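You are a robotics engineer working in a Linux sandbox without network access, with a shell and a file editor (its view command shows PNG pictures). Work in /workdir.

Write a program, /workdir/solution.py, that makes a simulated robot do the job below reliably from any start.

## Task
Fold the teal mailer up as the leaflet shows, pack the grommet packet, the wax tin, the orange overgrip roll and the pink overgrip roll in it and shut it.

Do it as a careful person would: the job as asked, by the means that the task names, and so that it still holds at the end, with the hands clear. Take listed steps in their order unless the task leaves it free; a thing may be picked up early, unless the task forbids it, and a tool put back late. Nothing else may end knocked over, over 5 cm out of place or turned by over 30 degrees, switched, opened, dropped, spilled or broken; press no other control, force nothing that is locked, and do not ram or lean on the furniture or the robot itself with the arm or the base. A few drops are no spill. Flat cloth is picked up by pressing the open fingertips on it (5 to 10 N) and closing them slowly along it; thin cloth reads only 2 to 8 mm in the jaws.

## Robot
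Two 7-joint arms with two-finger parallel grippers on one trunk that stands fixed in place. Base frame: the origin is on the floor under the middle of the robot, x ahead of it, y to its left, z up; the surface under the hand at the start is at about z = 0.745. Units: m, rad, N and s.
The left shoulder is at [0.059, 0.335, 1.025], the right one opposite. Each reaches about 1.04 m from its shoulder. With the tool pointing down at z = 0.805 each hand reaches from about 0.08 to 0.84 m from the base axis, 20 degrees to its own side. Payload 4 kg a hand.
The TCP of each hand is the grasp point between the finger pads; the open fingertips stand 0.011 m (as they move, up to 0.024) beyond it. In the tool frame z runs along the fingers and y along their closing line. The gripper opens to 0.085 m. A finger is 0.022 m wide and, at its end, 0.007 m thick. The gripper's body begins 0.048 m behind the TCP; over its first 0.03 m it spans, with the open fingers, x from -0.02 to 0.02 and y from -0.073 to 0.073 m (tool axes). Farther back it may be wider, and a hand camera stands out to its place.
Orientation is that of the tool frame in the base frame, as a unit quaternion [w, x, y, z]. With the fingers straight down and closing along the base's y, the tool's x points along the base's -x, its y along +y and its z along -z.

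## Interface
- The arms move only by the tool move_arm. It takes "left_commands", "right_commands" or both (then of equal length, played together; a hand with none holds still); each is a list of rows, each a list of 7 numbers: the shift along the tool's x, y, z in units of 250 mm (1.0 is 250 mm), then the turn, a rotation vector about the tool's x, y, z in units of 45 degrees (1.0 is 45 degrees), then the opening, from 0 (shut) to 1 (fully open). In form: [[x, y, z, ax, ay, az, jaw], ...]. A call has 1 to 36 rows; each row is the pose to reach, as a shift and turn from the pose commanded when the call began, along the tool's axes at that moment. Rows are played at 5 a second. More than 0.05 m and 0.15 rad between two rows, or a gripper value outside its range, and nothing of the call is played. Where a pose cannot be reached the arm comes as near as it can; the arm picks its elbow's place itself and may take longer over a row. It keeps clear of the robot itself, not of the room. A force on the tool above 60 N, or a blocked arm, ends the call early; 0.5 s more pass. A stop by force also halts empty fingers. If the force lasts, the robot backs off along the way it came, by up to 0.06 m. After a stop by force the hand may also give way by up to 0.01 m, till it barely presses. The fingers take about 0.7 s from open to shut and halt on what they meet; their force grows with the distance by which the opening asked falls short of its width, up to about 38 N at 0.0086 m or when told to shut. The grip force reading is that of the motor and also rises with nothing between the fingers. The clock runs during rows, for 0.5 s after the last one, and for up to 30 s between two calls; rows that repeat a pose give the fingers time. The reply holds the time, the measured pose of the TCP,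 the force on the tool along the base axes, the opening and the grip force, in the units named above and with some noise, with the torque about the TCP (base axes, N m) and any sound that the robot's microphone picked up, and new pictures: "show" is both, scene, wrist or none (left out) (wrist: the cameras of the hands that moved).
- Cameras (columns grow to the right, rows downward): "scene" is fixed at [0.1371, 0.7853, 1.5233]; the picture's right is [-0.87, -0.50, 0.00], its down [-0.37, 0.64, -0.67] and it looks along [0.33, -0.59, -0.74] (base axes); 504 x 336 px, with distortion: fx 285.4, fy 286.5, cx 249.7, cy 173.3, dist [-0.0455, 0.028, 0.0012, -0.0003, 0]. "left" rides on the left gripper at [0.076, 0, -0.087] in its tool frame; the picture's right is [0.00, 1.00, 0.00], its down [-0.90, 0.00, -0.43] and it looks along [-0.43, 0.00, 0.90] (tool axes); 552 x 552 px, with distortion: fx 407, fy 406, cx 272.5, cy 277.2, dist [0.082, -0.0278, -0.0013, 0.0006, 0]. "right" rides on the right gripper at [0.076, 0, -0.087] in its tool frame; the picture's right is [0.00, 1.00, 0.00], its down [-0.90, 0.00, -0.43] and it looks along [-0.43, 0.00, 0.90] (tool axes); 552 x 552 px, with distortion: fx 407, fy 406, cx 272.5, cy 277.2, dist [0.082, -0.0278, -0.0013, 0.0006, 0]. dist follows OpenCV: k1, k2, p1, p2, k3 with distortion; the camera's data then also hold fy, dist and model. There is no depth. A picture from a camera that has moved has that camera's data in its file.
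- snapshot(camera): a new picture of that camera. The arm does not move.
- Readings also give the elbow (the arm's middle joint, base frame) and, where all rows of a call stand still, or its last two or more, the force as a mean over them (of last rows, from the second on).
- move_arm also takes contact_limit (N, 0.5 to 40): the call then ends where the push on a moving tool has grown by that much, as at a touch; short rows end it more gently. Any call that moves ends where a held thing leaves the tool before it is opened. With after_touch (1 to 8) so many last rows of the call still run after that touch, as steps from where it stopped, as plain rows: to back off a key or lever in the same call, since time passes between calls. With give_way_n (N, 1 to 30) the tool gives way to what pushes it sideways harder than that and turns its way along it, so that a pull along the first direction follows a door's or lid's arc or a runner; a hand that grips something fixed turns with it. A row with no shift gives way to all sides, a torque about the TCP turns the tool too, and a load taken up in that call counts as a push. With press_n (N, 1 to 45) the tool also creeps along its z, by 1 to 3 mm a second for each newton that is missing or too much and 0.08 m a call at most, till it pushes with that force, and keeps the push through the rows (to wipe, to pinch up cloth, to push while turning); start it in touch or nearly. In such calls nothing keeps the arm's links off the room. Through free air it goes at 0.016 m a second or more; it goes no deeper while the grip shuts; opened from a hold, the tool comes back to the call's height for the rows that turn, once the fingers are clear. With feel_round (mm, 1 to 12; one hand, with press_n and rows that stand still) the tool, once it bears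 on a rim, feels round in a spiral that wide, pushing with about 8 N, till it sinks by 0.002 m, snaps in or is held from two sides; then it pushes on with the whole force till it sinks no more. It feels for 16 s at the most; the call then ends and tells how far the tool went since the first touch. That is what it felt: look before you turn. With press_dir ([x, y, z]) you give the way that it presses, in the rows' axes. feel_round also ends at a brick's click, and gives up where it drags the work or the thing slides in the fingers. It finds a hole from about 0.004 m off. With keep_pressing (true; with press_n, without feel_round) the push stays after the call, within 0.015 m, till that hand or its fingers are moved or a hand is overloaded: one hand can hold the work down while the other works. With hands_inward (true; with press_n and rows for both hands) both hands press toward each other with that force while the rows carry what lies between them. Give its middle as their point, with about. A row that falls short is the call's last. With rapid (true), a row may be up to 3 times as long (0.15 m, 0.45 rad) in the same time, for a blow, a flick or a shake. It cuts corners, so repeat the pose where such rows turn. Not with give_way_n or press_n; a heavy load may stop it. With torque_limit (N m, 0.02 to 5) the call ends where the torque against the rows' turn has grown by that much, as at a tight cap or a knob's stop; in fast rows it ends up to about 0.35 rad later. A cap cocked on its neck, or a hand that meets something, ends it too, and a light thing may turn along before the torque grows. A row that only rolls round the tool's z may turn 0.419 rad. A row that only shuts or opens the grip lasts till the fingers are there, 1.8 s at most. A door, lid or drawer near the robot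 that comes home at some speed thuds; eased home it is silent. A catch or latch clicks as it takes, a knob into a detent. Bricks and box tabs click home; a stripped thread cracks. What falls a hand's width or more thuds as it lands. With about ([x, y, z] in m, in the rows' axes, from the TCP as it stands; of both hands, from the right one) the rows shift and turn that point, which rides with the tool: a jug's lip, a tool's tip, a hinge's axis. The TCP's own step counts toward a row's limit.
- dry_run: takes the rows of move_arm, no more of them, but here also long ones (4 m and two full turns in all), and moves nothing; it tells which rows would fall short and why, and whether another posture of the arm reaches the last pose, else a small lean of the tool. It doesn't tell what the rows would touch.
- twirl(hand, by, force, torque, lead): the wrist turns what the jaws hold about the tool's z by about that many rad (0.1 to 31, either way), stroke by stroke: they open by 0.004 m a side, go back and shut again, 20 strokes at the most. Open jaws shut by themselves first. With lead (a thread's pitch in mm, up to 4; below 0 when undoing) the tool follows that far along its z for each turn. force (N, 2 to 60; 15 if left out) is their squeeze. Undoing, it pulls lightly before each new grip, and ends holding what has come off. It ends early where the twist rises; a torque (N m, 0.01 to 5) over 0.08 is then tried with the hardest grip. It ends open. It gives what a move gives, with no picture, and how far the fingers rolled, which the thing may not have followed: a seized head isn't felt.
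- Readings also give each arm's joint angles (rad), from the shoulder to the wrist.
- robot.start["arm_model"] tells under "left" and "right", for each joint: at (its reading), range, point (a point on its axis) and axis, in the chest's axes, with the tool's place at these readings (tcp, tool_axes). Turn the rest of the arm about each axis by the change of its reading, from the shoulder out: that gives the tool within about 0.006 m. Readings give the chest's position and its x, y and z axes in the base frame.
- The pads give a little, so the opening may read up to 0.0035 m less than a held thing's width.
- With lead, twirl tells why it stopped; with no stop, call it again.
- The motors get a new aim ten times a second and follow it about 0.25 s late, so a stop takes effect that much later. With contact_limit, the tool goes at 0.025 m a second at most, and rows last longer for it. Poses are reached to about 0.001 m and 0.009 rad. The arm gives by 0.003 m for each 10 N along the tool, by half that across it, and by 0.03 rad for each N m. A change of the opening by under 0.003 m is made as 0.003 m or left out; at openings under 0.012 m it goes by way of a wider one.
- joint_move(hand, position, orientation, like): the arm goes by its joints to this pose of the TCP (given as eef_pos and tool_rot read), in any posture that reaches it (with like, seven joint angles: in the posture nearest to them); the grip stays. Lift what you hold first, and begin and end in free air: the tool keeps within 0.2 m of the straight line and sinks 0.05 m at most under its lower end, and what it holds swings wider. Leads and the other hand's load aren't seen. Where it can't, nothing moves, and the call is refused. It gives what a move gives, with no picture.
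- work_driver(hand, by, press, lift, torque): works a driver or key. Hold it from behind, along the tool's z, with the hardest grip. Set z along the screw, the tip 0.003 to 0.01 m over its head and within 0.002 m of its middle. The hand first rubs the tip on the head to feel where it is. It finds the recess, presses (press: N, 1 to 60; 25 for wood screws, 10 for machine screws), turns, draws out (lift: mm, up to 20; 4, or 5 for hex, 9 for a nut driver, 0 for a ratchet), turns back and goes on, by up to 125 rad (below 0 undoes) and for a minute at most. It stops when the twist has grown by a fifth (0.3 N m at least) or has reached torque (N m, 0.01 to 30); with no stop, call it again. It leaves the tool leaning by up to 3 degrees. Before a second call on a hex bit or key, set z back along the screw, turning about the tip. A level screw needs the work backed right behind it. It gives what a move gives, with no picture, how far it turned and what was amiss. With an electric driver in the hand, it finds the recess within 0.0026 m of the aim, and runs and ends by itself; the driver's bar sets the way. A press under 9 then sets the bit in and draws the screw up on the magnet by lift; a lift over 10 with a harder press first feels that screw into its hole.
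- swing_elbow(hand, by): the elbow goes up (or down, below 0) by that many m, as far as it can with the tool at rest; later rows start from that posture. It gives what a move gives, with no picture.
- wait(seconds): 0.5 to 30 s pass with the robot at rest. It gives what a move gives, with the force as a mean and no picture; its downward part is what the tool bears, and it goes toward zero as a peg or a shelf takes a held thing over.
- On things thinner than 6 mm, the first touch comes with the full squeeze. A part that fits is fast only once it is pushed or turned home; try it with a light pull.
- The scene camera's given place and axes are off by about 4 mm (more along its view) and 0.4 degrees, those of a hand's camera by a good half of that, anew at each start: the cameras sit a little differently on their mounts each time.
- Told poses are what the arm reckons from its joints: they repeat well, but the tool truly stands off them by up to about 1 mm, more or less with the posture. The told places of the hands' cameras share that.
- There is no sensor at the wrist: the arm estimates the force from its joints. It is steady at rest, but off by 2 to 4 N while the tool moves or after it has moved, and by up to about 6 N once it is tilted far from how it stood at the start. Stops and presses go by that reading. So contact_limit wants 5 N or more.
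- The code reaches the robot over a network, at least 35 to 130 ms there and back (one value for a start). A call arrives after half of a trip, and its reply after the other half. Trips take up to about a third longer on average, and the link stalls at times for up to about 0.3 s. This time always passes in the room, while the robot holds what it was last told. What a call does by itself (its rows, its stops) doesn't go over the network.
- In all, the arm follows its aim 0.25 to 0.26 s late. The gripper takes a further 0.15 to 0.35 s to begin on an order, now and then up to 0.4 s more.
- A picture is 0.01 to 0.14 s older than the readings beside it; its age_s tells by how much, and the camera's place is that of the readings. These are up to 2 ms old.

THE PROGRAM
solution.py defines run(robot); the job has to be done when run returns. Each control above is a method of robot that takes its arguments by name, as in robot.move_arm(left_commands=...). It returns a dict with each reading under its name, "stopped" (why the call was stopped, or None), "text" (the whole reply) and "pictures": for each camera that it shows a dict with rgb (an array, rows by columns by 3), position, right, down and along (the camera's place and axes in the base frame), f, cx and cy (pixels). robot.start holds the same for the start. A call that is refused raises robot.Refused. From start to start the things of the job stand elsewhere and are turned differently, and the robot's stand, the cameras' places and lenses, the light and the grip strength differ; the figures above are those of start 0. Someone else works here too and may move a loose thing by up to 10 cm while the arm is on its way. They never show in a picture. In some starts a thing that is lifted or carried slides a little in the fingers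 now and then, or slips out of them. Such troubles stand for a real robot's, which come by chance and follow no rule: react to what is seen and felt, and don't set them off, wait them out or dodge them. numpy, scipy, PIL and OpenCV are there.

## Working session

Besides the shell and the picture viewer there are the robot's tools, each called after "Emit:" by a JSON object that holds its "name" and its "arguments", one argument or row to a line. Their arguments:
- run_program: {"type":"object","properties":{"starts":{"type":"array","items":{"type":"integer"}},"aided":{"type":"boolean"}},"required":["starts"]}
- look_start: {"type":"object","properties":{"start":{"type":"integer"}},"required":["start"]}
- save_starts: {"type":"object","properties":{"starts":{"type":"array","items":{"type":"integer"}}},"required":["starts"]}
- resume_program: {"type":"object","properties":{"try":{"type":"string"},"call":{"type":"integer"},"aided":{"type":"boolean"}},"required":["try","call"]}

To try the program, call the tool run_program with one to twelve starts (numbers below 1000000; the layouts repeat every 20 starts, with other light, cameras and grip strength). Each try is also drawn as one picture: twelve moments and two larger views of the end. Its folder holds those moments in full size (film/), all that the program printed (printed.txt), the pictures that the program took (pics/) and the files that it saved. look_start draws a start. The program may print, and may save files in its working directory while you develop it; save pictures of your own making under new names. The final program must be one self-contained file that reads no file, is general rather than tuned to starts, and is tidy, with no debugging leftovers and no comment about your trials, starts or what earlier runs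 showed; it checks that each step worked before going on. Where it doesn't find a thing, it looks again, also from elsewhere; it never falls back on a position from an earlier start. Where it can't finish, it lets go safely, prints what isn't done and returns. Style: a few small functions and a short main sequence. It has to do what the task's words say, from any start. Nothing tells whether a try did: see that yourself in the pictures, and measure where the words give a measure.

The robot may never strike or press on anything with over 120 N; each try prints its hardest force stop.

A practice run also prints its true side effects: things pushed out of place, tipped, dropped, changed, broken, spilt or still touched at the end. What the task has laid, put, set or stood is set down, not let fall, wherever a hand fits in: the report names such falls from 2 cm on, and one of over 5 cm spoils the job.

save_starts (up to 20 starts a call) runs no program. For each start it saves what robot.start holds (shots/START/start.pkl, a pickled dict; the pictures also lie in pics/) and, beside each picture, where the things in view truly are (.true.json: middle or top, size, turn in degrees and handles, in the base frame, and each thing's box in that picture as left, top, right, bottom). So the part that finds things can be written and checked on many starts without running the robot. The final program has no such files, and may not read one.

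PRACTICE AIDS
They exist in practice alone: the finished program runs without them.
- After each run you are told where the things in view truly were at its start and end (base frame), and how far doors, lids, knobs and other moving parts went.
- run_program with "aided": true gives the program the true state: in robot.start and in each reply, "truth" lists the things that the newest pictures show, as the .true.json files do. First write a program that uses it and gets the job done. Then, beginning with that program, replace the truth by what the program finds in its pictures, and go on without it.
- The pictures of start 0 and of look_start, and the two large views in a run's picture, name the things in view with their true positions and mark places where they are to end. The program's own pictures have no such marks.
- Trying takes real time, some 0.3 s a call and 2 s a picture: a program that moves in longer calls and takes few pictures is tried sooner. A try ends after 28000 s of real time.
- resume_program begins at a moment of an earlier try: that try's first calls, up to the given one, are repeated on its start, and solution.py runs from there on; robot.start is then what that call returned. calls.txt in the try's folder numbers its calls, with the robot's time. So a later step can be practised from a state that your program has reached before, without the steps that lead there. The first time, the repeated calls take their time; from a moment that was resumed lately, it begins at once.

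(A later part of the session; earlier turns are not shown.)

```bash
cd /workdir && cat fake.py; cat mk.sh; cat lg; ls runs | tail -20
```

```text
import sys,pickle,inspect,numpy as np
import solution as S
from solution import *
import col
from kin import ARM
np.set_printoptions(precision=2,suppress=True,linewidth=200)
STEPN={'survey','unwind','look','lift_wing','fold_back','drag','fold_front','fold_ears','stand_side','roll_side','deepen_ears','fold_lid','shut_lid','pick_up','put_in','find','pack','back_off'}
class Fake:
    Refused=KeyError
    def __init__(s,i,collide):
        s.start=pickle.load(open(f'shots/{i}/start.pkl','rb')); s.r=dict(s.start,text='',stopped=None); s.collide=collide
        s.q={h:np.array(s.start[h+'_joint angles']) for h in ARM}; s.cmd={h:(np.array(s.start[h+'_eef_pos']),Rotation.from_quat(np.roll(s.start[h+'_tool_rot'],-1)),1.) for h in ARM}
        s.rec={}; s.calls=0; s.rows=0
    def name(s):
        st=inspect.stack(0); n=[f for f in st if f.function in STEPN][0]; side=n.frame.f_locals.get('side','')
        return n.function+str(getattr(n.frame.f_locals.get('thing'),'name',''))[:4]+(str(side) if n.function not in('fold_lid',) else '')+(str(n.frame.f_locals.get('place','')) if n.function=='drag' else ''),any(f.function=='travel' for f in st),n.lineno
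    def note(s,k,key,v,line):
        d=s.rec.setdefault(k,{})
        if key not in d or v<d[key][0]: d[key]=(v,line)
    def move_arm(s,left_commands=None,right_commands=None,**k):
        C={h:c for h,c in(('left',left_commands),('right',right_commands)) if c}; nm,free,line=s.name(); base=dict(s.cmd); s.calls+=1
        for i in range(len(next(iter(C.values())))):
            s.rows+=1
            for h,c in C.items():
                p0,R0,_=base[h]; r=np.array(c[i]); p=p0+R0.apply(r[:3]*.25); R=R0*Rotation.from_rotvec(r[3:6]*np.pi/4)
                assert np.linalg.norm(p-s.cmd[h][0])<0.05 and (s.cmd[h][1].inv()*R).magnitude()<0.15,(nm,line)
                s.cmd[h]=(p,R,r[6]); a=ARM[h]; s.q[h],e,an=a.ik(s.q[h],p,R.as_matrix())
                s.note(nm,h[0]+'err',-1000*(e+.3*an),line); m=np.minimum(s.q[h]-a.lim[:,0],a.lim[:,1]-s.q[h])
                for j in(3,5,6): s.note(nm,h[0]+'j%d'%(j+1),m[j],line)
                P=a.fk(s.q[h])[2]; s.note(nm,'maxy',-P[:,1].max(),line)
            if s.collide and (i%2==0 or i==len(c)-1):
                H={}
                for h,hand in(('left',LEFT),('right',RIGHT)):
                    p,R,j=s.cmd[h]; q=s.rig.to_mailer(Pose(1000*p-TABLE*Z,R,85*j).backed(-finger_reach(85*j))); H[h]=col.hand(q.tip,q.turn,round(j*10)/10)
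                if np.linalg.norm(s.cmd['left'][0]-s.cmd['right'][0])<.35: s.note(nm,'hands',col.between(H['left'],H['right'])[0],line)
                if free:
                    st=s.rig.state|(s.rig.expected if s.touched==nm else {}); kw=dict(B=st['back'],F=st['front'],L=st['lid'],K=st['tuck'])
                    for n in('left','right'): kw|={n[0]+a:st[n+' '+b] for a,b in dict(be='back ear',fe='front ear',W='wing',O='outer',T='top',I='inner').items()}
                    for h in C:
                        for g,a,b in col.gaps(H[h],col.panels(**kw),lim=8)[:1]: s.note(nm,'gap %s %s-%s'%(h[0],a,b),g,line)
        if not free: s.touched=nm if nm!=s.checked or True else None
        return s.reply()
    touched=None; checked=None
    def reply(s):
        for h in ARM:
            p,R,j=s.cmd[h]; s.r[h+'_eef_pos']=p; s.r[h+'_tool_rot']=np.roll(R.as_quat(),1); s.r[h+'_grip_width']=max(j*.085,.002); s.r[h+'_joint angles']=s.q[h]
        s.r['heard']='click click'
        return dict(s.r)
    def joint_move(s,hand,position,orientation,like):
        R=Rotation.from_quat(np.roll(orientation,-1)); s.cmd[hand]=(np.array(position),R,s.cmd[hand][2]); s.q[hand],w=ARM[hand].follow(np.array(like),np.array(position),R.as_matrix())
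        s.note(s.name()[0],hand[0]+'err',-1000*w,0); s.touched=None; return s.reply()
def main(i,collide):
    f=Fake(i,collide); x,y,yaw=col.LAY[i]
    init=Rig.__init__
    def new(self,robot): init0(self,robot); robot.rig=self
    Rig.__init__=new
    S.search=lambda st,*a:st|dict(x=1000*x,y=1000*y,yaw=yaw)
    S.run(f); return f
init0=Rig.__init__
S.fit=lambda st,*a:st; S.agreement=lambda *a:1; S.check_place=lambda rig:None; Rig.picture=lambda *a:None
Rig.push_up=lambda s,h:1.5*max(0,(s.holds[h].tip[2] if h in s.holds else -99)-s.aimed(h).tip[2])
def measured(s,h):
    p=s.aimed(h); fr=inspect.currentframe().f_back
    if fr.f_code.co_name=='lift_flap':
        L=fr.f_locals; return Pose(np.array(L['edge'])+11*L['outward'],p.turn)
    return p.opened(max(p.gap,2))
Rig.measured=measured
Rig.give=lambda s,h:9; S.follow_mailer=lambda rig:0; S.holds_thing=lambda rig,thing:True
import json
def fake_sight(rig,thing,pose,near=None):
    pictures_from(rig,{RIGHT:pose})
    if pose is S.OVER_MAILER: return Pose([*S.SLOTS[thing.name],0],Rotation.identity())
    t=[t for c in('scene','right') for t in json.load(open(f'shots/{LAYOUT}/pics/000_{c}.true.json'))['things'] if t['name']==thing.name][0]
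    return rig.to_mailer(Pose([1000*t['centre'][0],1000*t['centre'][1],9],about(Z,t['yaw'] if thing is S.PACKET else 0)))
S.sight=fake_sight
if __name__=='__main__':
    collide=sys.argv[1]=='c'; only=sys.argv[2]
    if only=='early':
        S.fold_front=lambda rig:(_ for _ in ()).throw(KeyError("early")); S.back_off=lambda rig:0
    if only in('pack','sides'):
        done=dict(back=90,front=90)|{n:90 for n in HINGES if n.split()[-1] in('ear','outer','top','inner')} if only=='pack' else dict(back=57,front=64)|{n:66 for n in HINGES if 'ear' in n}
        def survey(rig): unwind(rig); rig.state=FLAT|done|dict(zip(PLACE,S.PACKING_PLACE if only=='pack' else S.FOLDING_PLACE)); look(rig)
        S.survey=survey; S.shutting=lambda rig:None
        if only=='sides': S.packing=lambda rig:None
    for i in map(int,sys.argv[3:]):
        LAYOUT=i; f=main(i,collide); print('layout',i,col.LAY[i],f.calls,'calls',f.rows,'rows')
        for k,d in f.rec.items():
            o=['%s %.2f@%d'%(n,v,l) for n,(v,l) in d.items() if (n.endswith('err') and v<-1) or (n[1]=='j' and v<.2) or (n=='hands' and v<45) or n.startswith('gap') or (n=='maxy' and v<-.72)]
            if o: print('  ',k,', '.join(o))
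cat src/*.py $1 > solution.py; python3 -m py_compile solution.py
#!/bin/sh
# lg RUNDIRPREFIX [grep pattern]
for d in /workdir/runs/$1*; do echo "--- $(basename $d)"; cat $d/log.txt | sed -e 's/\([0-9]\)\. /\1 /g; s/\.\]/]/g; s/  */ /g; s/\[ /[/g; s/ \]/]/g' | grep -E -e "${2:-^==|reach|stop|leant|heard|left the}" | cut -c1-${W:-260} | tail -${N:-100}; done
043_start5
043_start7
043_start8
044_start10
044_start6
044_start7
045_start10
045_start6
046_start0
046_start10
046_start17
046_start7
047_start0
047_start10
047_start17
047_start7
048_start0
048_start10
048_start17
048_start7
```

```bash
cd /workdir && W=200 ./lg 048 '^==' | head -60; W=200 ./lg 047_start0 '^=='; W=200 ./lg 046_start0 '^=='
```

```text
--- 048_start0
==survey #17 t=18 cpu=1.2 TRUE x=356 y=292 yaw=-71 | ERR x+0.4 y-1.0 yaw-0.0
==look #40 t=55 cpu=0.4 TRUE x=357 y=292 yaw=-71 | ERR x+0.3 y-0.6 yaw-0.0 lW+37.5
==look #61 t=96 cpu=0.4 TRUE x=361 y=281 yaw=-63 L=1 lbe=-1 lW=6 | ERR x+1.0 y-0.8 yaw-0.2 B+62.2
==look #74 t=115 cpu=0.4 TRUE x=449 y=315 yaw=-80 B=61 lbe=-1 lW=6 rbe=-1 | ERR x+0.8 y-0.1 yaw+0.2
==look #97 t=153 cpu=0.4 TRUE x=452 y=317 yaw=-80 B=61 lbe=-1 lW=6 rbe=-1 rO=1 | ERR x+0.2 y-1.1 yaw+0.2
==look #120 t=193 cpu=0.4 TRUE x=454 y=317 yaw=-80 B=60 F=67 lbe=-1 lfe=-1 lW=6 rbe=-1 rfe=-1 | ERR x+0.5 y-0.4 yaw+0.3
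==look #140 t=231 cpu=0.4 TRUE x=454 y=317 yaw=-80 B=55 F=63 lbe=-1 lfe=-1 lW=6 rbe=75 rfe=73 | ERR x+0.5 y-0.1 yaw+0.2 rfe+4.2
==look #161 t=274 cpu=0.4 TRUE x=455 y=318 yaw=-80 B=55 F=61 lbe=74 lfe=74 lW=6 rbe=75 rfe=73 | ERR x+0.3 y-0.8 yaw+0.3 lfe+2.5 rfe+4.2
==look #188 t=327 cpu=0.4 TRUE x=456 y=319 yaw=-80 B=55 F=61 lbe=74 lfe=74 lW=6 lO=43 lI=22 rbe=75 rfe=73 | ERR x+0.4 y-1.1 yaw+0.4 lfe+2.5 lT+3.6 rfe+4.3
==look #215 t=377 cpu=0.4 TRUE x=457 y=320 yaw=-79 B=55 F=61 lbe=74 lfe=74 lW=6 lO=43 lI=22 rbe=75 rfe=73 rO=42 rT=-1 rI=16 | ERR x+0.7 y-0.4 yaw-0.1 lfe+2.7 lT+3.6 rfe+4.2
==look #235 t=457 cpu=2.0 TRUE x=460 y=296 yaw=-80 B=90 F=61 L=-1 lbe=88 lfe=75 lW=4 lO=89 lT=1 lI=2 rbe=75 rfe=73 rW=-2 rO=14 rI=16 | ERR x+0.5 y-0.5 yaw+0.2 B-29.1 F+7.5 lbe-12.1 lO-44.6 lT-5.4 lI+9
==look #261 t=545 cpu=1.8 TRUE x=460 y=296 yaw=-80 B=90 F=61 L=-1 lbe=74 lfe=75 lW=-3 lO=40 lT=37 lI=59 rbe=75 rfe=73 rW=-1 rO=7 rI=16 | ERR x+0.7 y-0.5 yaw+0.2 B-29.7 F+7.5 lbe+15.5 lfe+15.4 lW+9.3 l
==look #286 t=626 cpu=1.9 TRUE x=460 y=295 yaw=-80 B=90 F=61 L=-1 lbe=74 lfe=75 lW=-3 lO=42 lT=37 lI=64 rbe=75 rfe=73 rW=-1 rO=9 rI=16 | ERR x+0.6 y-0.3 yaw+0.3 B-29.7 F+7.4 lbe+15.4 lfe+15.4 lW+8.9 l
==look #299 t=645 cpu=1.7 TRUE x=451 y=314 yaw=-79 B=61 F=61 L=-1 lbe=74 lfe=74 lW=4 lO=45 lT=37 lI=64 rbe=75 rfe=73 rW=-1 rO=9 rI=16 | ERR x+0.6 y+0.1 yaw+0.2 F+7.3 lbe+15.5 lfe+15.5 lT+14.1 lI-14.3 
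==look #329 t=737 cpu=1.7 TRUE x=455 y=316 yaw=-80 B=92 F=61 L=-1 lbe=74 lfe=75 lW=-2 lO=36 lT=31 lI=60 rbe=75 rfe=72 rW=-2 rO=2 rI=16 | ERR x-0.3 y-0.6 yaw-0.6 B-31.2 F+7.9 lbe+15.4 lfe+15.4 lW+7.5 l
==look #359 t=819 cpu=1.8 TRUE x=457 y=318 yaw=-82 B=92 F=61 L=-1 lbe=74 lfe=75 lW=-3 lO=49 lT=36 lI=68 rbe=74 rfe=68 rW=-2 rO=2 rI=16 | ERR x-0.1 y-1.5 yaw+0.2 B-29.3 F+8.2 lbe+15.5 lfe+15.4 lW+7.8 l
--- 048_start10
==survey #17 t=33 cpu=1.1 TRUE x=416 y=162 yaw=-86 | ERR x-0.4 y+1.5 yaw-0.4
==look #41 t=74 cpu=0.4 TRUE x=417 y=162 yaw=-86 | ERR x-0.6 y+2.0 yaw-0.4 lW+36.5
==look #62 t=114 cpu=0.4 TRUE x=419 y=148 yaw=-78 L=1 lbe=-1 lW=6 rfe=1 | ERR x+0.3 y+1.4 yaw+0.0 B+61.1
==look #75 t=136 cpu=0.4 TRUE x=452 y=311 yaw=-79 B=61 lbe=-1 lW=6 rbe=-1 rfe=1 | ERR x+0.3 y+1.8 yaw+0.1
==look #98 t=178 cpu=0.4 TRUE x=455 y=312 yaw=-79 B=61 F=68 lbe=-1 lfe=-1 lW=6 rbe=-1 rfe=-1 | ERR x-0.5 y+1.7 yaw+0.1
==look #118 t=220 cpu=0.4 TRUE x=455 y=312 yaw=-79 B=55 F=63 lbe=-1 lfe=-1 lW=6 rbe=80 rfe=82 | ERR x-0.4 y+2.0 yaw-0.0 rbe-2.8 rfe-5.4
==look #139 t=263 cpu=0.4 TRUE x=456 y=313 yaw=-79 B=55 F=62 lbe=82 lfe=80 lW=6 rbe=80 rfe=82 | ERR x-0.7 y+1.4 yaw+0.1 lbe-4.3 lfe-3.0 rfe-5.3
==look #167 t=318 cpu=0.4 TRUE x=457 y=313 yaw=-79 B=55 F=62 lbe=82 lfe=80 lW=5 lO=43 lI=21 rbe=80 rfe=82 | ERR x-0.5 y+2.4 yaw+0.2 lbe-4.2 lfe-3.0 lT+2.9 rfe-5.2
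==look #195 t=373 cpu=0.4 TRUE x=457 y=318 yaw=-78 B=55 F=62 lbe=81 lfe=80 lW=5 lO=43 lI=21 rbe=80 rfe=82 rT=1 rI=16 | ERR x-0.5 y+2.5 yaw-0.2 lbe-3.7 lfe-2.6 lT+2.7 rfe-5.0 rO+28.9 rT-2.9
==look #215 t=413 cpu=0.4 TRUE x=458 y=318 yaw=-78 B=54 F=62 lbe=81 lfe=80 lW=5 lO=42 lI=21 rbe=80 rfe=82 rO=45 rT=3 rI=16 | ERR x-0.8 y+2.1 yaw-0.2 lbe-3.5 lfe-2.6 lT+2.6 rfe-5.2
==look #235 t=496 cpu=2.1 TRUE x=463 y=291 yaw=-78 B=54 F=62 L=-1 lbe=89 lfe=80 lW=2 lO=81 lT=1 lI=2 rbe=80 rfe=82 rW=-1 rO=14 rT=3 rI=16 | ERR x-0.1 y+2.5 yaw-0.1 B+5.7 F+6.9 lbe-11.7 lfe-2.9 lW+3.9 
==look #248 t=516 cpu=1.6 TRUE x=450 y=312 yaw=-80 B=60 F=62 L=-1 lbe=82 lfe=80 lW=6 lO=42 lT=1 lI=2 rbe=80 rfe=82 rW=-1 rO=14 rT=3 rI=16 | ERR x-0.1 y+2.8 yaw+0.2 F+6.8 lbe-3.6 lfe-2.8 lT-5.4 lI+10.3
==look #268 t=589 cpu=1.8 TRUE x=456 y=285 yaw=-79 B=60 F=68 L=-1 lbe=89 lfe=80 lW=3 lO=81 lT=1 lI=2 rbe=80 rfe=82 rW=-1 rO=13 rT=3 rI=15 | ERR x-1.0 y+2.2 yaw-0.5 lbe-11.4 lfe-2.9 lW+2.7 lO-38.5 lT-6
==look #281 t=609 cpu=1.6 TRUE x=451 y=312 yaw=-80 B=60 F=68 L=-1 lbe=82 lfe=80 lW=6 lO=42 lT=1 lI=2 rbe=80 rfe=82 rW=-1 rO=13 rT=3 rI=15 | ERR x-0.6 y+2.6 yaw+0.3 lbe-3.4 lfe-2.9 lT-6.9 lI+8.7 rfe-5.
==look #301 t=687 cpu=1.8 TRUE x=454 y=290 yaw=-79 B=92 F=68 L=-1 lbe=82 lfe=80 lW=-2 lO=47 lT=1 lI=2 rbe=80 rfe=82 rW=-1 rO=12 rT=3 rI=15 | ERR x-0.5 y+2.1 yaw-0.6 B-31.3 lbe-3.3 lfe-2.8 lW+7.7 lT-6.
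==look #314 t=707 cpu=1.7 TRUE x=452 y=310 yaw=-79 B=60 F=68 L=-1 lbe=82 lfe=80 lW=5 lO=47 lT=1 lI=2 rbe=80 rfe=82 rW=-1 rO=12 rT=3 rI=15 | ERR x-1.0 y+2.9 yaw+0.1 lbe-3.1 lfe-2.7 lT-7.1 lI+8.7 rfe-5.
==look #334 t=779 cpu=1.8 TRUE x=457 y=283 yaw=-79 B=92 F=68 L=-1 lbe=88 lfe=80 lW=-3 lO=47 lT=1 lI=2 rbe=80 rfe=82 rW=-1 rO=12 rT=3 rI=15 | ERR x-0.7 y+2.9 yaw+0.3 B-31.5 lbe-9.9 lfe-2.8 lW+8.1 lT-7.
==look #347 t=799 cpu=1.5 TRUE x=451 y=311 yaw=-79 B=60 F=68 L=-1 lbe=81 lfe=80 lW=4 lO=47 lT=1 lI=2 rbe=80 rfe=82 rW=-1 rO=12 rT=3 rI=15 | ERR x-0.3 y+2.3 yaw+0.2 lbe-2.7 lfe-2.7 lT-7.3 lI+8.6 rfe-5.
==look #367 t=872 cpu=1.9 TRUE x=457 y=283 yaw=-78 B=60 F=68 L=-1 lbe=89 lfe=80 lW=4 lO=47 lT=1 lI=2 rbe=80 rfe=82 rW=-1 rO=12 rT=3 rI=15 | ERR x-0.9 y+2.3 yaw-0.6 lbe-10.6 lfe-2.8 lT-7.5 lI+8.3 rfe-5
==look #380 t=892 cpu=1.6 TRUE x=450 y=312 yaw=-79 B=60 F=68 L=-1 lbe=82 lfe=80 lW=5 lO=47 lT=1 lI=2 rbe=80 rfe=82 rW=-1 rO=12 rT=3 rI=15 | ERR x-0.7 y+2.1 yaw-0.4 lbe-2.5 lfe-2.8 lT-7.6 lI+8.2 rfe-5.
--- 048_start17
==survey #17 t=18 cpu=1.1 TRUE x=366 y=119 yaw=-108 | ERR x+0.1 y+0.6 yaw+0.0
==look #40 t=56 cpu=0.4 TRUE x=366 y=119 yaw=-108 | ERR x+0.4 y+0.3 yaw+0.0 lW+36.6
==look #60 t=95 cpu=0.4 TRUE x=370 y=100 yaw=-97 L=1 lbe=-1 lfe=1 lW=7 rfe=1 | ERR x+0.7 y+0.0 yaw+0.1 B+61.1
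==look #73 t=115 cpu=0.4 TRUE x=452 y=314 yaw=-79 B=60 lbe=-1 lfe=1 lW=6 rbe=-1 rfe=1 | ERR x+0.3 y+0.1 yaw-0.5
==look #97 t=154 cpu=0.4 TRUE x=455 y=315 yaw=-79 B=60 F=68 lbe=-1 lfe=-1 lW=6 rbe=-1 rfe=-1 | ERR x+0.5 y-0.2 yaw-0.3
==look #117 t=194 cpu=0.4 TRUE x=455 y=315 yaw=-79 B=54 F=63 lbe=-1 lfe=-1 lW=6 rbe=78 rfe=76 | ERR x+0.5 y+0.2 yaw-0.4
==look #138 t=236 cpu=0.4 TRUE x=456 y=315 yaw=-79 B=54 F=62 lbe=79 lfe=76 lW=5 rbe=78 rfe=76 | ERR x-0.0 y+0.5 yaw-0.3
==look #165 t=288 cpu=0.4 TRUE x=457 y=316 yaw=-79 B=54 F=62 lbe=79 lfe=76 lW=5 lO=43 lT=4 lI=19 rbe=78 rfe=76 | ERR x+0.1 y+0.1 yaw-0.3
==look #191 t=339 cpu=0.4 TRUE x=458 y=318 yaw=-79 B=54 F=61 lbe=79 lfe=76 lW=5 lO=43 lT=4 lI=19 rbe=78 rfe=76 rO=42 rT=11 rI=11 | ERR x+0.1 y+0.6 yaw+0.2 rT-9.1 rI+7.8
==look #226 t=432 cpu=2.9 TRUE x=499 y=208 yaw=-79 B=58 F=65 lbe=79 lfe=76 lW=-2 lO=37 lT=8 lI=7 rbe=78 rfe=75 rW=-1 rO=16 rT=11 rI=10 | ERR x-0.3 y+0.6 yaw-0.2 lW+7.6 lT-9.3 lI+10.2 rW+2.6 rO+28.4 rT
==look #239 t=452 cpu=1.7 TRUE x=451 y=312 yaw=-79 B=58 F=65 lbe=79 lfe=76 lW=4 lO=38 lT=8 lI=7 rbe=78 rfe=75 rW=-1 rO=16 rT=11 rI=10 | ERR x-0.0 y+0.9 yaw+0.1 lT-9.1 lI+10.3 rW+2.6 rO+28.4 rT-8.9 rI+
==look #274 t=553 cpu=2.8 TRUE x=488 y=203 yaw=-79 B=58 F=68 lbe=79 lfe=76 lO=38 lT=7 lI=15 rbe=78 rfe=76 rW=-1 rO=15 rT=11 rI=10 | ERR x+0.0 y+0.4 yaw-0.3 lW+4.7 rO+29.2 rT-8.8 rI+8.3
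==look #287 t=573 cpu=1.6 TRUE x=450 y=313 yaw=-79 B=58 F=68 lbe=79 lfe=76 lW=3 lO=38 lT=7 lI=15 rbe=78 rfe=76 rW=-1 rO=15 rT=11 rI=10 | ERR x+0.1 y+0.8 yaw-0.3 rO+29.2 rT-8.8 rI+8.3
==look #313 t=662 cpu=1.9 TRUE x=450 y=314 yaw=-79 B=58 F=68 lbe=79 lfe=77 lW=-3 lO=39 lT=38 lI=58 rbe=77 rfe=74 rW=-1 rO=7 rT=11 rI=10 | ERR x-0.4 y+0.8 yaw-0.5 lW+6.5 lO+8.2 lT+20.4 lI-24.1 rfe+3.0 
==look #343 t=752 cpu=1.8 TRUE x=452 y=317 yaw=-80 B=92 F=68 lbe=79 lfe=77 lW=-3 lO=37 lT=31 lI=58 rbe=75 rfe=70 rW=-2 rO=1 rT=11 rI=10 | ERR x+0.2 y-0.4 yaw-0.3 B-31.8 lW+6.1 lT+23.9 lI-21.5 rbe+3.8 
==look #373 t=841 cpu=1.8 TRUE x=454 y=322 yaw=-82 B=92 F=68 lbe=88 lfe=77 lW=-2 lO=50 lT=37 lI=68 rbe=71 rfe=63 rW=-2 rO=2 rT=11 rI=10 | ERR x+0.7 y+0.7 yaw-0.1 B-29.9 lbe-7.9 lW+5.5 lT+21.9 lI-25.1 
--- 048_start7
==survey #17 t=32 cpu=1.1 TRUE x=459 y=258 yaw=-84 | ERR x-0.5 y-0.6 yaw-0.3
==look #40 t=72 cpu=0.4 TRUE x=460 y=258 yaw=-84 | ERR x-0.6 y-0.1 yaw-0.2 lW+37.6
==look #61 t=115 cpu=1.7 TRUE x=475 y=242 yaw=-72 F=1 L=1 lbe=-1 lfe=1 lW=6 rfe=1 | ERR x-1.3 y-0.1 yaw+0.4 B+60.9
==look #74 t=135 cpu=0.4 TRUE x=452 y=313 yaw=-80 B=60 F=1 lbe=-1 lfe=1 lW=5 rbe=-1 rfe=1 | ERR x-1.2 y-0.8 yaw+0.6
--- 047_start0
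==survey #17 t=16 cpu=1.0 TRUE x=356 y=292 yaw=-71 | ERR x+0.7 y-0.7 yaw+0.0
==look #40 t=55 cpu=0.4 TRUE x=357 y=292 yaw=-71 | ERR x+0.9 y-0.4 yaw-0.0 lW+36.4
==look #61 t=96 cpu=0.4 TRUE x=360 y=282 yaw=-64 L=1 lbe=-1 lW=6 rbe=-1 | ERR x+0.6 y-0.3 yaw+0.0 B+61.7
==look #74 t=116 cpu=0.4 TRUE x=450 y=315 yaw=-80 B=61 lbe=-1 lW=6 rbe=-1 | ERR x+0.7 y-0.7 yaw+0.3
==look #97 t=156 cpu=0.5 TRUE x=452 y=315 yaw=-80 B=61 F=68 lbe=-1 lfe=-1 lW=6 rbe=-1 rfe=-1 | ERR x+0.6 y+0.0 yaw+0.2
==look #117 t=194 cpu=0.5 TRUE x=452 y=315 yaw=-80 B=61 F=65 lbe=-1 lfe=-1 lW=6 rbe=65 rfe=65 | ERR x+0.5 y-0.1 yaw+0.2 B-3.2
==look #138 t=236 cpu=0.5 TRUE x=454 y=316 yaw=-80 B=57 F=65 lbe=66 lfe=67 lW=6 rbe=65 rfe=65 | ERR x+0.1 y-0.1 yaw+0.3
==look #165 t=290 cpu=0.5 TRUE x=455 y=317 yaw=-80 B=57 F=65 lbe=66 lfe=67 lW=6 lO=43 lI=17 rbe=65 rfe=65 | ERR x+0.5 y-0.7 yaw+0.5
==look #182 t=316 cpu=0.5 TRUE x=455 y=318 yaw=-80 B=57 F=65 lbe=66 lfe=67 lW=5 lO=42 lI=17 rbe=65 rfe=65 | ERR x+0.5 y-0.9 yaw+0.3
==look #199 t=348 cpu=0.5 TRUE x=455 y=318 yaw=-80 B=57 F=65 lbe=66 lfe=67 lW=5 lO=46 lI=17 rbe=65 rfe=65 | ERR x+0.8 y-0.9 yaw+0.4 F-2.8
==look #229 t=431 cpu=2.0 TRUE x=467 y=322 yaw=-83 B=61 F=67 L=-1 lbe=66 lfe=67 lW=5 lO=12 lI=17 rbe=62 rfe=55 rW=-1 | ERR x+0.1 y-1.8 yaw+0.5 F+33.1 lO+6.2 lI-15.2 rbe+3.2 rfe+10.9 rW+2.8
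==look #247 t=462 cpu=2.1 TRUE x=468 y=317 yaw=-82 B=61 F=67 L=-1 lbe=66 lfe=67 lW=5 lO=12 lI=18 rbe=62 rfe=55 rW=-1 | ERR x+0.3 y-1.1 yaw-0.2 lT+4.5 lI-3.0 rbe+2.8 rfe+10.9 rW+2.8
==look #277 t=520 cpu=0.4 TRUE x=469 y=317 yaw=-82 B=59 F=67 L=-1 lbe=66 lfe=67 lW=5 lO=43 lI=18 rbe=62 rfe=55 rW=-1 | ERR x+0.4 y-0.7 yaw+0.0 B-4.8 F-4.7 rfe+10.9 rW+2.7
--- 046_start0
==survey #17 t=16 cpu=1.1 TRUE x=356 y=292 yaw=-71 | ERR x+0.4 y-0.9 yaw+0.0
==look #40 t=55 cpu=0.4 TRUE x=357 y=292 yaw=-71 | ERR x+0.6 y-0.8 yaw-0.0 lW+37.5
==look #61 t=95 cpu=0.4 TRUE x=363 y=282 yaw=-63 L=1 lbe=-1 lfe=1 lW=7 | ERR x+0.9 y-0.6 yaw-0.2 B+62.0
==look #74 t=114 cpu=0.4 TRUE x=450 y=314 yaw=-79 B=61 lbe=-1 lfe=1 lW=7 rbe=-1 | ERR x+0.6 y-0.0 yaw-0.3
==look #97 t=153 cpu=0.4 TRUE x=452 y=315 yaw=-79 B=61 F=68 lbe=-1 lfe=-1 lW=6 rbe=-1 rfe=-1 | ERR x-0.1 y-0.5 yaw-0.2
==look #117 t=191 cpu=0.4 TRUE x=452 y=315 yaw=-79 B=61 F=65 lbe=-1 lfe=-1 lW=6 rbe=64 rfe=65 | ERR x+0.3 y-0.4 yaw-0.2 B-3.5
==look #138 t=232 cpu=0.4 TRUE x=453 y=316 yaw=-79 B=56 F=64 lbe=67 lfe=67 lW=6 rbe=64 rfe=65 | ERR x-0.0 y-0.9 yaw-0.1
==look #175 t=295 cpu=3.9 TRUE x=454 y=317 yaw=-79 B=57 F=52 lbe=72 lfe=79 lW=6 lO=56 lI=21 rbe=64 rfe=65 | ERR x+0.6 y-0.9 yaw-0.1 F+12.9 lbe-6.1 lfe-13.3 lO-2.7 lT+8.0 lI-3.7
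```

```bash
cd /workdir && grep -n "def " lib.py | head -60; python3 -c "
import col
for i,l in enumerate(col.LAY): print(i,l)"
```

```text
6:def quat(q): return Rot.from_quat([q[1],q[2],q[3],q[0]])
7:def unit(v): v=np.array(v,float); return v/np.linalg.norm(v)
8:def aim(z,x):
10:def ext(jaw): return 0.011+np.sqrt(0.05715**2-(jaw*0.0425-0.0049)**2)-0.0439+0.0009*jaw
11:def sd(a): return np.sin(np.radians(a))
12:def cd(a): return np.cos(np.radians(a))
15:def run(robot):
19:    def __init__(s,robot):
25:    def say(s,*a): print(*a,file=s.log,flush=True)
26:    def sync(s,h): s.cmd[h]=(np.array(s.last[h+'_eef_pos']),quat(s.last[h+'_tool_rot']))
27:    def truth(s):
40:    def frame_truth(s):
42:    def world(s,tip,R,jaw):
44:    def tip(s,h,cmd=False):
47:    def rot(s,h): return s.R.inv()*s.cmd[h][1]
48:    def force(s,h): return s.R.inv().apply(s.last[h+'_ft_force'])
49:    def move(s,left=None,right=None,step=30,turn=7,show='none',tag='',free=False,**kw):
86:    def on_line(s,h,rows):
92:    def look(s,cam='scene'):
94:    def down(s,h): return [float(v) for v in s.cmd[h][1].inv().apply([0,0,-1])]
95:    def touch(s,h,x,y,R,z0=0,jaw=0):
99:    def hold(s,h,x,y,R,n=42,jaw=0,slant=0.25,z0=3):
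106:    def release(s,h,up=20):
108:    def reset(s,h,tip=None):
112:    def preload(s,h,d,first,want):
120:    def ang(s,n): return s.T['teal mailer '+n]['now']
121:def lean(az,el,roll=0):
124:def tilt(ax,ay,cam):
126:def low(R,jaw=0):
129:def wing_pose(B,L,W,v,u,side=-1,cam=1):
134:def on_face(P,n,R):
137:def slean(s,az,el,roll=0):
140:def ear_pose(s,e,wall,a,gap=0):
147:def side_pt(O,TI,d):
151:def roll_pose(s,O,TI,el=None,w=None,d=33,gap=0,a=30,squeeze=0):
159:def park(r,s):
161:def hold_base(r,s,x=35,y=-5):
164:def front(r):
178:def ear(r,s,e):
187:def crease(r,s):
195:    def at(O,TI,gap=0):
197:    def path(*P,**k): r.move(**{h:[at(*t) for a,b in zip(P,P[1:]) for t in np.linspace(a,b,int(np.abs(np.subtract(a,b)).max()/5)+2)[1:]]},step=8,**k)
205:def roll(r,s,show='scene'):
219:def ear_press(r,s,B,F,be=70):
221:    def at(t,dz=0,lead=0):
229:def press_pose(s,t,B,F,dz=0,lead=0,be=70):
234:def wall_pt(O,T,I,d):
237:def rp(s,O,T,I,d,el=None,w=None,gap=0,down=0,a=30,squeeze=0):
243:def stand_side(r,s):
251:    def edge(O,TI):
253:    def face(O,TI):
257:def seq(K,n=4): return [t for a,b in zip(K,K[1:]) for t in np.linspace(a,b,n+1)[1:]]
258:def raise_wall(r,s,B=None,F=None):
268:def roll_side(r,s):
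281:def ears_again(r,s):
283:    def at(a,gap=0):
290:def lid_pt(X,L,v,u=0):
292:def wing_grip(s,L,W,v=87,u=35,out=0):
295:def tuck_grip(L,K,X=62,u=38):
298:def tuck_push(L,K,u=30,gap=0,X=0):
0 (0.356, 0.292, -71.0)
1 (0.409, 0.299, -81.0)
2 (0.363, 0.178, -99.0)
3 (0.358, 0.216, -75.0)
4 (0.362, 0.25, -81.0)
5 (0.362, 0.158, -78.0)
6 (0.414, 0.23, -68.0)
7 (0.459, 0.258, -84.0)
8 (0.361, 0.313, -85.0)
9 (0.361, 0.22, -90.0)
10 (0.416, 0.162, -86.0)
11 (0.457, 0.202, -92.0)
12 (0.365, 0.259, -80.0)
13 (0.365, 0.25, -101.0)
14 (0.359, 0.202, -91.0)
15 (0.361, 0.266, -93.0)
16 (0.357, 0.196, -90.0)
17 (0.366, 0.119, -108.0)
18 (0.457, 0.237, -79.0)
19 (0.457, 0.238, -96.0)
```

```bash
cd /workdir && sed -n 219,282p lib.py; ls runs | grep -E "^03[3-6]"; cat runs/034*/log.txt | cut -c1-330 | head -70
```

```text
def ear_press(r,s,B,F,be=70):
    h=HAND[s]; R=tilt(s*5,0,-90-90*s+180*0); u=53*sd(be); X=s*(100+53*cd(be))
    def at(t,dz=0,lead=0):
        b,f=B+(91-B)*t,F+(91-F)*t; Y=lambda a:66.5+49.5*cd(a)-u*sd(a); Z=lambda a:1.5+49.5*sd(a)+u*cd(a)
        return ([X,(Y(b)-Y(f))/2,(Z(b)+Z(f))/2+dz],R,(Y(b)+Y(f)-13)/85)
    r.move(**{h:[([X,0,125],R,at(0)[2]),at(0,10)]},free=True,step=30,turn=8)
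    r.move(**{h:[at(0,-1)]},step=4,show='both')
    T=np.linspace(0,1,17); r.move(**{h:[(*at(t,-1.5)[:2],at(min(1,t+.06))[2]) for t in T[1:]]},show='both')
    r.pd[h]=np.array(at(1)[0])
    r.move(**{h:[at(1,-12)]},step=3,show='scene')
def press_pose(s,t,B,F,dz=0,lead=0,be=70):
    R=tilt(s*5,0,-90-90*s); u=53*sd(be); X=s*(100+53*cd(be))
    Y=lambda a:66.5+49.5*cd(a)-u*sd(a); Z=lambda a:1.5+49.5*sd(a)+u*cd(a)
    b,f=B+(91-B)*t,F+(91-F)*t; t2=min(1,t+lead); b2,f2=B+(91-B)*t2,F+(91-F)*t2
    return (np.array([X,(Y(b)-Y(f))/2,(Z(b)+Z(f))/2+dz]),R,(Y(b2)+Y(f2)-13)/85)
def wall_pt(O,T,I,d):
    v=lambda a:np.array([cd(a),sd(a)]); n=v(O+T+I-90)
    return np.array([103.2,1.5])+63.1*v(O)+6.7*v(O+T)+d*v(O+T+I)+1.5*n,n
def rp(s,O,T,I,d,el=None,w=None,gap=0,down=0,a=30,squeeze=0):
    P,n=wall_pt(O,T,I,d); Q=np.array([103.2,1.5])+a*np.array([cd(O),sd(O)])+1.5*np.array([sd(O),-cd(O)])
    if el is None: el=np.degrees(np.arctan2(Q[0]-P[0],P[1]-Q[1])); w=np.linalg.norm(P-Q)
    b=np.array([cd(el),sd(el)]); y=np.array([-sd(el),cd(el)])
    P=P+n*(gap-min(0,6.5*y@n,(12.5*y+6*b)@n)); c=P-y*w/2
    return (np.array([s*c[0],0,c[1]-down]),aim([-s*b[0],0,-b[1]],[0,-1,0]),max(0,w-squeeze)/85)
def stand_side(r,s):
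    h=HAND[s]; V=tilt(0,0,-90-90*s)
    r.move(**{h:[([s*252,0,120],V,0),([s*251,0,30],V,0)]},free=True,step=40,turn=8)
    z=r.touch(h,s*251,0,V)-0.3
    r.move(**{h:[([s*250,0,z],V,0)]}); x=abs(r.preload(h,[-s,0,0],11,6.5)[0])
    arc=lambda a,rad,dz=0:([s*(x-65+rad*cd(a)),0,rad*sd(a)-dz],V,0)
    r.move(**{h:[arc(a,65) for a in range(2,47,2)]},show='scene')
    r.move(**{h:[arc(46,76),arc(25,84,8),arc(12,84,9)]},step=8)
    def edge(O,TI):
        P,n=side_pt(O,TI,61.5); return ([s*(P[0]+11-3),0,P[1]-10],V,0)
    def face(O,TI):
        P,n=side_pt(O,TI,51.5); return ([s*(P[0]+11-3),0,P[1]],V,0)
    r.move(**{h:[edge(O,TI) for O,TI in((2,13),(10,22),(18,28),(34,36),(48,42))]+[face(O,TI) for O,TI in((60,48),(70,52),(80,56))]},step=6,show='scene')
    r.move(**{h:[face(O,TI) for O,TI in((70,50),(52,38))]+[edge(40,22),([s*240,0,90],V,0)]},step=12,show='scene')
def seq(K,n=4): return [t for a,b in zip(K,K[1:]) for t in np.linspace(a,b,n+1)[1:]]
def raise_wall(r,s,B=None,F=None):
    h=HAND[s]; g=HAND[-s]; d=14; pp=lambda *a,**k:press_pose(-s,*a,B=B,F=F,**k)
    p=rp(s,43,3,16,d,28,20,gap=12); W={h:[(p[0]+np.array([s*65,0,35]),p[1],p[2]),p]}
    if B: q=pp(0,dz=10); W[g]=[(q[0]+[0,0,45],q[1],q[2]),q]
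    r.move(**W,free=True,step=30,turn=8)
    K=np.array([(0,43,3,16,28,20,-1),(.25,62,4,19,29,28,-1.5),(.6,80,5,21,30,36,-2.5),(1,89,8,24,32,46,-4)])
    T=[K[0]]+seq(K,5); W={h:[rp(s,*t[1:4],d,*t[4:6]) for t in T]}
    if B: W[g]=[pp(t[0],dz=t[6],lead=.06) for t in T]
    r.move(**W,step=6,turn=3,show='scene')
    if B: r.pd[g]=pp(1)[0]; r.move(**{g:[pp(1,dz=-18)]},step=3,show='scene')
def roll_side(r,s):
    h=HAND[s]; d=14
    K=[(89,8,24,0),(91,20,35,1),(91,50,42,4),(91,80,42,8),(91,100,22,16)]
    r.move(**{h:[rp(s,*t[:3],d,32,46,down=t[3]) for t in seq(K)]},step=4,turn=3,show='scene')
    r.move(**{h:[rp(s,90,90,30,d,32,46),rp(s,88,60,22,d,32,46,gap=3),rp(s,87,60,20,38,gap=4)]},step=6,turn=3,show='scene')
    d=38; P=[(87,60,20),(89,70,35),(90,80,55),(90,78,78),(90,72,98),(90,76,104)]
    for a,b in zip(P,P[1:]):
        r.move(**{h:[rp(s,*t,d,squeeze=1) for t in seq([a,b])]},step=6,turn=3,show='scene'); r.say('   w %.1f'%(r.last[h+'_grip_width']*1000),r.last[h+'_grip_force'])
    p=np.array([s*100,0,29.]); V=tilt(0,0,-90)
    r.move(**{h:[(p,V,0)]*3},show='scene'); r.say('   w %.1f'%(r.last[h+'_grip_width']*1000),r.last[h+'_grip_force'])
    r.move(**{h:[(p,V,.5)]*3+[([s*100,0,85],V,.5)]},show='scene')
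    r.move(**{h:[([s*97,0,85],V,0)]*2+[([s*97,0,74],V,0)]})
    r.move(**{h:[([s*97,0,52],V,0)]},step=3,show='scene'); r.pd[h]=np.array([s*97,0,66.])
def ears_again(r,s):
    h=HAND[s]; R=tilt(s*18,-4,-90-90*s)
033_start11
034_start11
035_start11
036_start11
   TRUE ([0.46, 0.203, 0.746], -92.0, 0) B=56.8 F=66.3 lbe=71.7 lfe=69.6 rbe=70.5 rfe=68.4
#1 reset left [ 0.6  0.5 -0.6] dt 1.6
#2 reset right [0. 0. 0.] dt 0.9
#3 near R[35.1 -5.  10.3] d[ 0.1 -0.   0.1] a0.2 F[-1. -2. -1.] 
#4 hold 9 R[34.8 -4.7  8.5] d[-1.2  0.3  9.3] a0.3 F[ 2. -4. 12.] 
#5 hold 22 R[34.8 -4.8  8.3] d[-2.8  0.2 22.5] a0.8 F[ 7. -9. 31.] 
#6 hold 29 R[34.8 -4.8  8.2] d[-3.5  0.2 28.9] a1.0 F[  9. -12.  41.] 
#7  L[-251.4   -0.1   30.5] d[-0.4 -0.1  0.5] a0.3 F[-0. -1. -1.] hold[  9. -12.  41.] 
#8  L[-251.2   -0.2    4.9] d[-0.2 -0.2 -0.1] a0.2 F[-0. -1.  0.] hold[  9. -11.  40.] 
#9 table L[-251.6    0.3   -0.2] d[-0.6  0.3  2.8] a0.3 F[-0. -2.  6.] hold[  9. -11.  40.] 
#10  L[-250.9    0.3   -0.2] d[-0.9  0.3  0.3] a0.3 F[-1. -1.  2.] hold[  9. -12.  40.] 
#11 preload L[-245.3    0.1   -0. ] d[-6.3  0.1  0.5] a0.8 F[-9. -2.  2.] hold[  9. -12.  40.] 
#12  L[-223.     0.2   48.2] d[-3.9  0.2  1.4] a0.5 F[-8. -2.  2.] hold[  9. -11.  40.] 
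   TRUE ([0.461, 0.203, 0.746], -92.0, 0) B=56.8 F=66.3 lI=36.7 lT=15.0 lbe=71.7 lfe=69.5 rbe=70.5 rfe=68.4
#13  L[-256.4    0.9    8.4] d[-0.2  0.9 -0.1] a0.2 F[0. 0. 1.] hold[  8. -11.  40.] 
#14  L[-114.    -0.1  112.5] d[-0.7 -0.1  0.5] a0.3 F[-2.  0. -1.] hold[  8. -11.  40.] 
#15  L[-86.6   0.5 108. ] d[-0.8  0.5  0.8] a0.3 F[-3.  1. -0.] hold[  8. -11.  40.] 
   TRUE ([0.461, 0.204, 0.746], -92.0, 0) B=56.6 F=64.8 lI=32.2 lO=86.3 lW=4.6 lbe=89.4 lfe=87.8 rbe=70.5 rfe=68.4
#16  L[-240.3    0.4   90.1] d[-0.3  0.4  0.1] a0.2 F[ 1.  0. -0.] hold[  8. -10.  40.] 
   TRUE ([0.461, 0.204, 0.746], -92.0, 0) B=56.6 F=64.8 lI=16.6 lO=40.5 lT=3.9 lbe=71.7 lfe=69.6 rbe=70.5 rfe=68.4
#17 release R[35.4 -4.7 69. ] d[0.4 0.3 0.8] a0.2 F[-0. -2. -1.] 
#18  L[-183.4    0.6   42.6] d[ 0.   0.6 -0.7] a0.1 F[ 0. -4. -3.] R[117.9   4.3  78.8] d[-0.2  0.2  0.2] a0.2 F[ 0. -0. -0.] 
#19  L[-110.2   -0.1   65. ] d[-0.4 -0.1  0.4] a0.3 F[-3. -2. -3.] R[118.7   1.7  50.2] d[0.5 1.7 4.1] a0.4 F[ 0. -1.  7.] 
   TRUE ([0.461, 0.201, 0.746], -92.0, 0) F=82.9 lI=17.2 lO=89.4 lT=5.3 lW=4.5 lbe=89.5 lfe=89.5 rbe=70.4 rfe=67.4
#20  R[119.6   4.3  41.8] d[ 1.5  4.3 13.7] a0.7 F[ 7. -1. 22.] 
   TRUE ([0.461, 0.201, 0.747], -92.0, 0) B=89.0 lI=17.2 lO=89.5 lT=5.3 lW=4.5 lbe=89.6 lfe=89.6 rbe=69.0 rfe=66.0
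#21  L[-102.3    0.1   61.1] d[-1.2  0.1  1.7] a0.6 F[-5. -4.  0.] hold[ 4.  3. 20.] 
   TRUE ([0.461, 0.201, 0.746], -92.0, 0) B=88.5 F=92.0 lI=28.9 lO=90.4 lW=4.5 lbe=90.0 lfe=90.0 rbe=70.1 rfe=67.4
#22  L[-93.4  -0.   47.7] d[ 1.6 -0.   2.6] a0.8 F[-0. -2.  3.] hold[ 3.  3. 20.] 
   TRUE ([0.461, 0.201, 0.746], -92.0, 0) B=88.6 F=92.0 L=-0.6 lI=34.1 lO=89.9 lT=59.0 lW=4.5 rbe=70.1 rfe=67.4
#23  L[-93.7  -0.   37.1] d[ 1.4 -0.   6.3] a0.9 F[-0. -3. 11.] hold[ 3.  1. 21.] 
   TRUE ([0.461, 0.201, 0.746], -92.0, 0) B=88.4 F=91.2 L=-0.6 lI=29.7 lO=89.6 lT=94.3 lW=4.5 rbe=70.8 rfe=68.1
#24  L[-93.2   0.3  34.2] d[ 1.9  0.3 12.8] a1.5 F[ 1. -5. 23.] hold[ 2.  1. 21.] 
   TRUE ([0.461, 0.201, 0.746], -92.0, 0) B=88.4 F=91.2 L=-0.6 lI=26.5 lO=89.7 lT=98.6 lW=4.5 rbe=70.8 rfe=68.1
#25  L[-90.4   0.4  31.4] d[ 4.8  0.4 19.9] a2.2 F[ 7. -2. 39.] hold[ 2.  2. 20.] 
   TRUE ([0.461, 0.201, 0.746], -92.0, 0) B=88.4 F=91.2 L=-0.6 lI=26.5 lO=89.7 lT=99.0 lW=4.5 rbe=70.8 rfe=68.1
#26  L[-101.    -0.    58.8] d[ 0.  -0.   0.2] a0.2 F[ 0. -2. -5.] hold[ 5.  0. 20.] 
   TRUE ([0.46, 0.202, 0.75], -92.0, 2) B=88.7 F=91.3 L=-0.6 lI=23.2 lO=89.4 lT=92.6 lW=4.5 rO=2.4 rbe=70.4 rfe=67.7
#27  L[-89.   -0.2  62.6] d[ 0.4 -0.2  0.3] a0.2 F[-3. -2. -2.] hold[ 5.  0. 20.] 
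   TRUE ([0.46, 0.202, 0.751], -92.0, 2) B=88.7 F=91.2 L=-0.6 lI=20.6 lO=89.2 lT=83.6 lW=4.5 rO=2.5 rbe=70.5 rfe=67.7
#28  L[-83.5   0.1  46.2] d[-0.2  0.1  0.3] a0.2 F[-1. -2. -1.] hold[ 4.  1. 20.] 
   TRUE ([0.46, 0.202, 0.748], -92.0, 1) B=88.7 F=91.3 L=-0.6 lI=26.9 lO=89.1 lT=78.0 lW=4.5 rO=2.0 rbe=70.5 rfe=67.9
   w 51.8 0.5
#29  L[-86.2  -0.1  37.7] d[ 0.2 -0.1  0.8] a0.1 F[ 0. -2. -1.] hold[ 3.  1. 20.] 
   TRUE ([0.46, 0.202, 0.746], -92.0, 0) B=88.7 F=91.3 L=-0.6 lI=41.5 lO=88.9 lT=88.0 lW=4.5 rO=0.8 rbe=70.4 rfe=67.8
   w 36.8 1.6
#30  L[-92.    0.4  33.3] d[-0.   0.4  1.3] a0.3 F[-1. -0.  3.] hold[ 3.  1. 20.] 
   TRUE ([0.46, 0.202, 0.746], -92.0, 0) B=88.8 F=91.3 L=-0.6 lI=55.0 lO=88.9 lT=98.1 lW=4.5 rO=0.8 rbe=70.3 rfe=67.7
   w 24.0 2.9
#31  L[-94.4   0.3  34.7] d[2.3 0.3 4.3] a3.0 F[-2. -1.  9.] hold[ 3.  1. 20.] 
   TRUE ([0.46, 0.202, 0.747], -92.0, 0) B=88.9 F=91.2 L=-0.6 lI=68.8 lT=92.5 rO=1.0 rbe=70.2 rfe=67.5
   w 21.8 35.7
#32  L[-97.9   0.4  37.1] d[1.9 0.4 7.8] a2.7 F[-5. -1. 16.] hold[ 3.  1. 20.] 
   TRUE ([0.46, 0.202, 0.746], -92.0, 0) B=88.9 F=91.2 L=-0.6 lI=70.3 lT=91.4 lW=4.5 rO=0.9 rbe=70.2 rfe=67.6
   w 28.8 35.7
#33  L[-99.6  -0.5  28.8] d[ 0.4 -0.5 -0.2] a0.9 F[ 1. -1. -4.] hold[ 2.  0. 20.] 
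   TRUE ([0.46, 0.203, 0.749], -92.0, 2) B=89.1 F=91.3 L=-0.6 lI=107.4 lO=89.9 lT=72.7 lW=4.5 lfe=89.6 rO=2.1 rfe=67.1
   w 9.3 35.8
#34  L[-99.7  -0.3  29.3] d[ 0.3 -0.3  0.3] a0.3 F[-0. -1. -2.] hold[ 3.  0. 21.] 
   TRUE ([0.46, 0.203, 0.751], -92.0, 2) B=89.2 F=91.2 L=-0.6 lI=105.9 lO=89.8 lT=73.2 lW=4.5 lfe=89.6 rO=2.5 rfe=67.0
#35 snap scene
   TRUE ([0.46, 0.203, 0.751], -92.0, 2) B=89.2 F=91.2 L=-0.6 lI=105.8 lO=89.8 lT=73.3 lW=4.5 lfe=89.6 rO=2.5 rfe=67.0
```

```bash
cd /workdir && ls runs/048_start0 | head; grep -n -A28 "^def wing_handle" runs/048_start0/solution.py; grep -n -A18 "^def drag" runs/048_start0/solution.py; git status 2>&1 | head -3
```

```text
calls.txt
film
film.png
log.txt
pics
printed.txt
solution.py
states.txt
676:def wing_handle(back, wing, out=23, gap=0, lid=0):
677-    """The left hand's grip on the left wing, from the side."""
678-    panel = wing_panel(lid_panel(lid, back), LEFT, wing)
679-    return Pose(panel.at(out, 50), aim(-panel.along, panel.across), gap)
680-
681-
682-def fold_back(rig):
683-    """Swings the lid forward by its wing, which creases the back wall."""
684-    rig.expected = {"back": 62, "lid": 0, "left wing": 5}
685-    start, held = rig.state["back"], on_floor(RIGHT, -20, -10, -25, 58)
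686-
687-    def swung(back, **options):
688-        return wing_handle(back, np.interp(back, [20, 45, 70, 90, 115, 140], [45, 42, 32, 22, 0, -22]), **options)
689-    wing = rig.state["left wing"] + 6
690-    waiting = wing_handle(start, wing, 80, 38)
691-    travel(rig, {LEFT: [waiting.moved(z=90), waiting], RIGHT: above(held)})
692-    check_place(rig)
693-    hold(rig, RIGHT, held, 36)
694-    pinch(rig, {LEFT: [wing_handle(start, wing, gap=38)]})
695-    rig.go(LEFT, *map(swung, np.linspace(start, 95, 20)))
696-    release(rig, RIGHT)
697-    travel(rig, {RIGHT: [HOME[RIGHT].moved(80, -60, -60)]})
698-    rig.go(LEFT, *map(swung, [*range(100, 146, 5), *range(140, 69, -5)]))
699-    rig.go(LEFT, *[swung(70, gap=34)] * 3, swung(70, out=85, gap=34))
700-
701-
702-def drag(rig, place):
703-    """Slides the mailer to that place, by the left wall once it stands and by the wing before that."""
704-    rig.expected = dict(zip(PLACE, place))
702:def drag(rig, place):
703-    """Slides the mailer to that place, by the left wall once it stands and by the wing before that."""
704-    rig.expected = dict(zip(PLACE, place))
705-    if locked(rig.state, LEFT):
706-        grip = Pose([-100, 0, 37], DOWN)
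707-    else:
708-        grip = wing_handle(rig.state["back"], rig.state["left wing"], lid=rig.state["lid"])
709-    travel(rig, {LEFT: [grip.backed(70).moved(z=50).opened(36), grip.backed(60).opened(36)]})
710-    check_place(rig)
711-    pinch(rig, {LEFT: [grip.opened(36)]})
712-    start = rig.to_room(grip.moved(z=1.5))
713-    rig.state = rig.state | rig.expected
714-    start, end = rig.to_mailer(start), grip.moved(z=1.5)
715-    rig.together({LEFT: [start, end, grip], RIGHT: [rig.aimed(RIGHT), HOME[RIGHT], HOME[RIGHT]]}, step=15, turn=3)
716-    rig.go(LEFT, *[grip.opened(36)] * 3, grip.backed(65).opened(36))
717-
718-
719-def fold_front(rig):
720-    """Creases the front wall."""
bash: line 242: git: command not found
```

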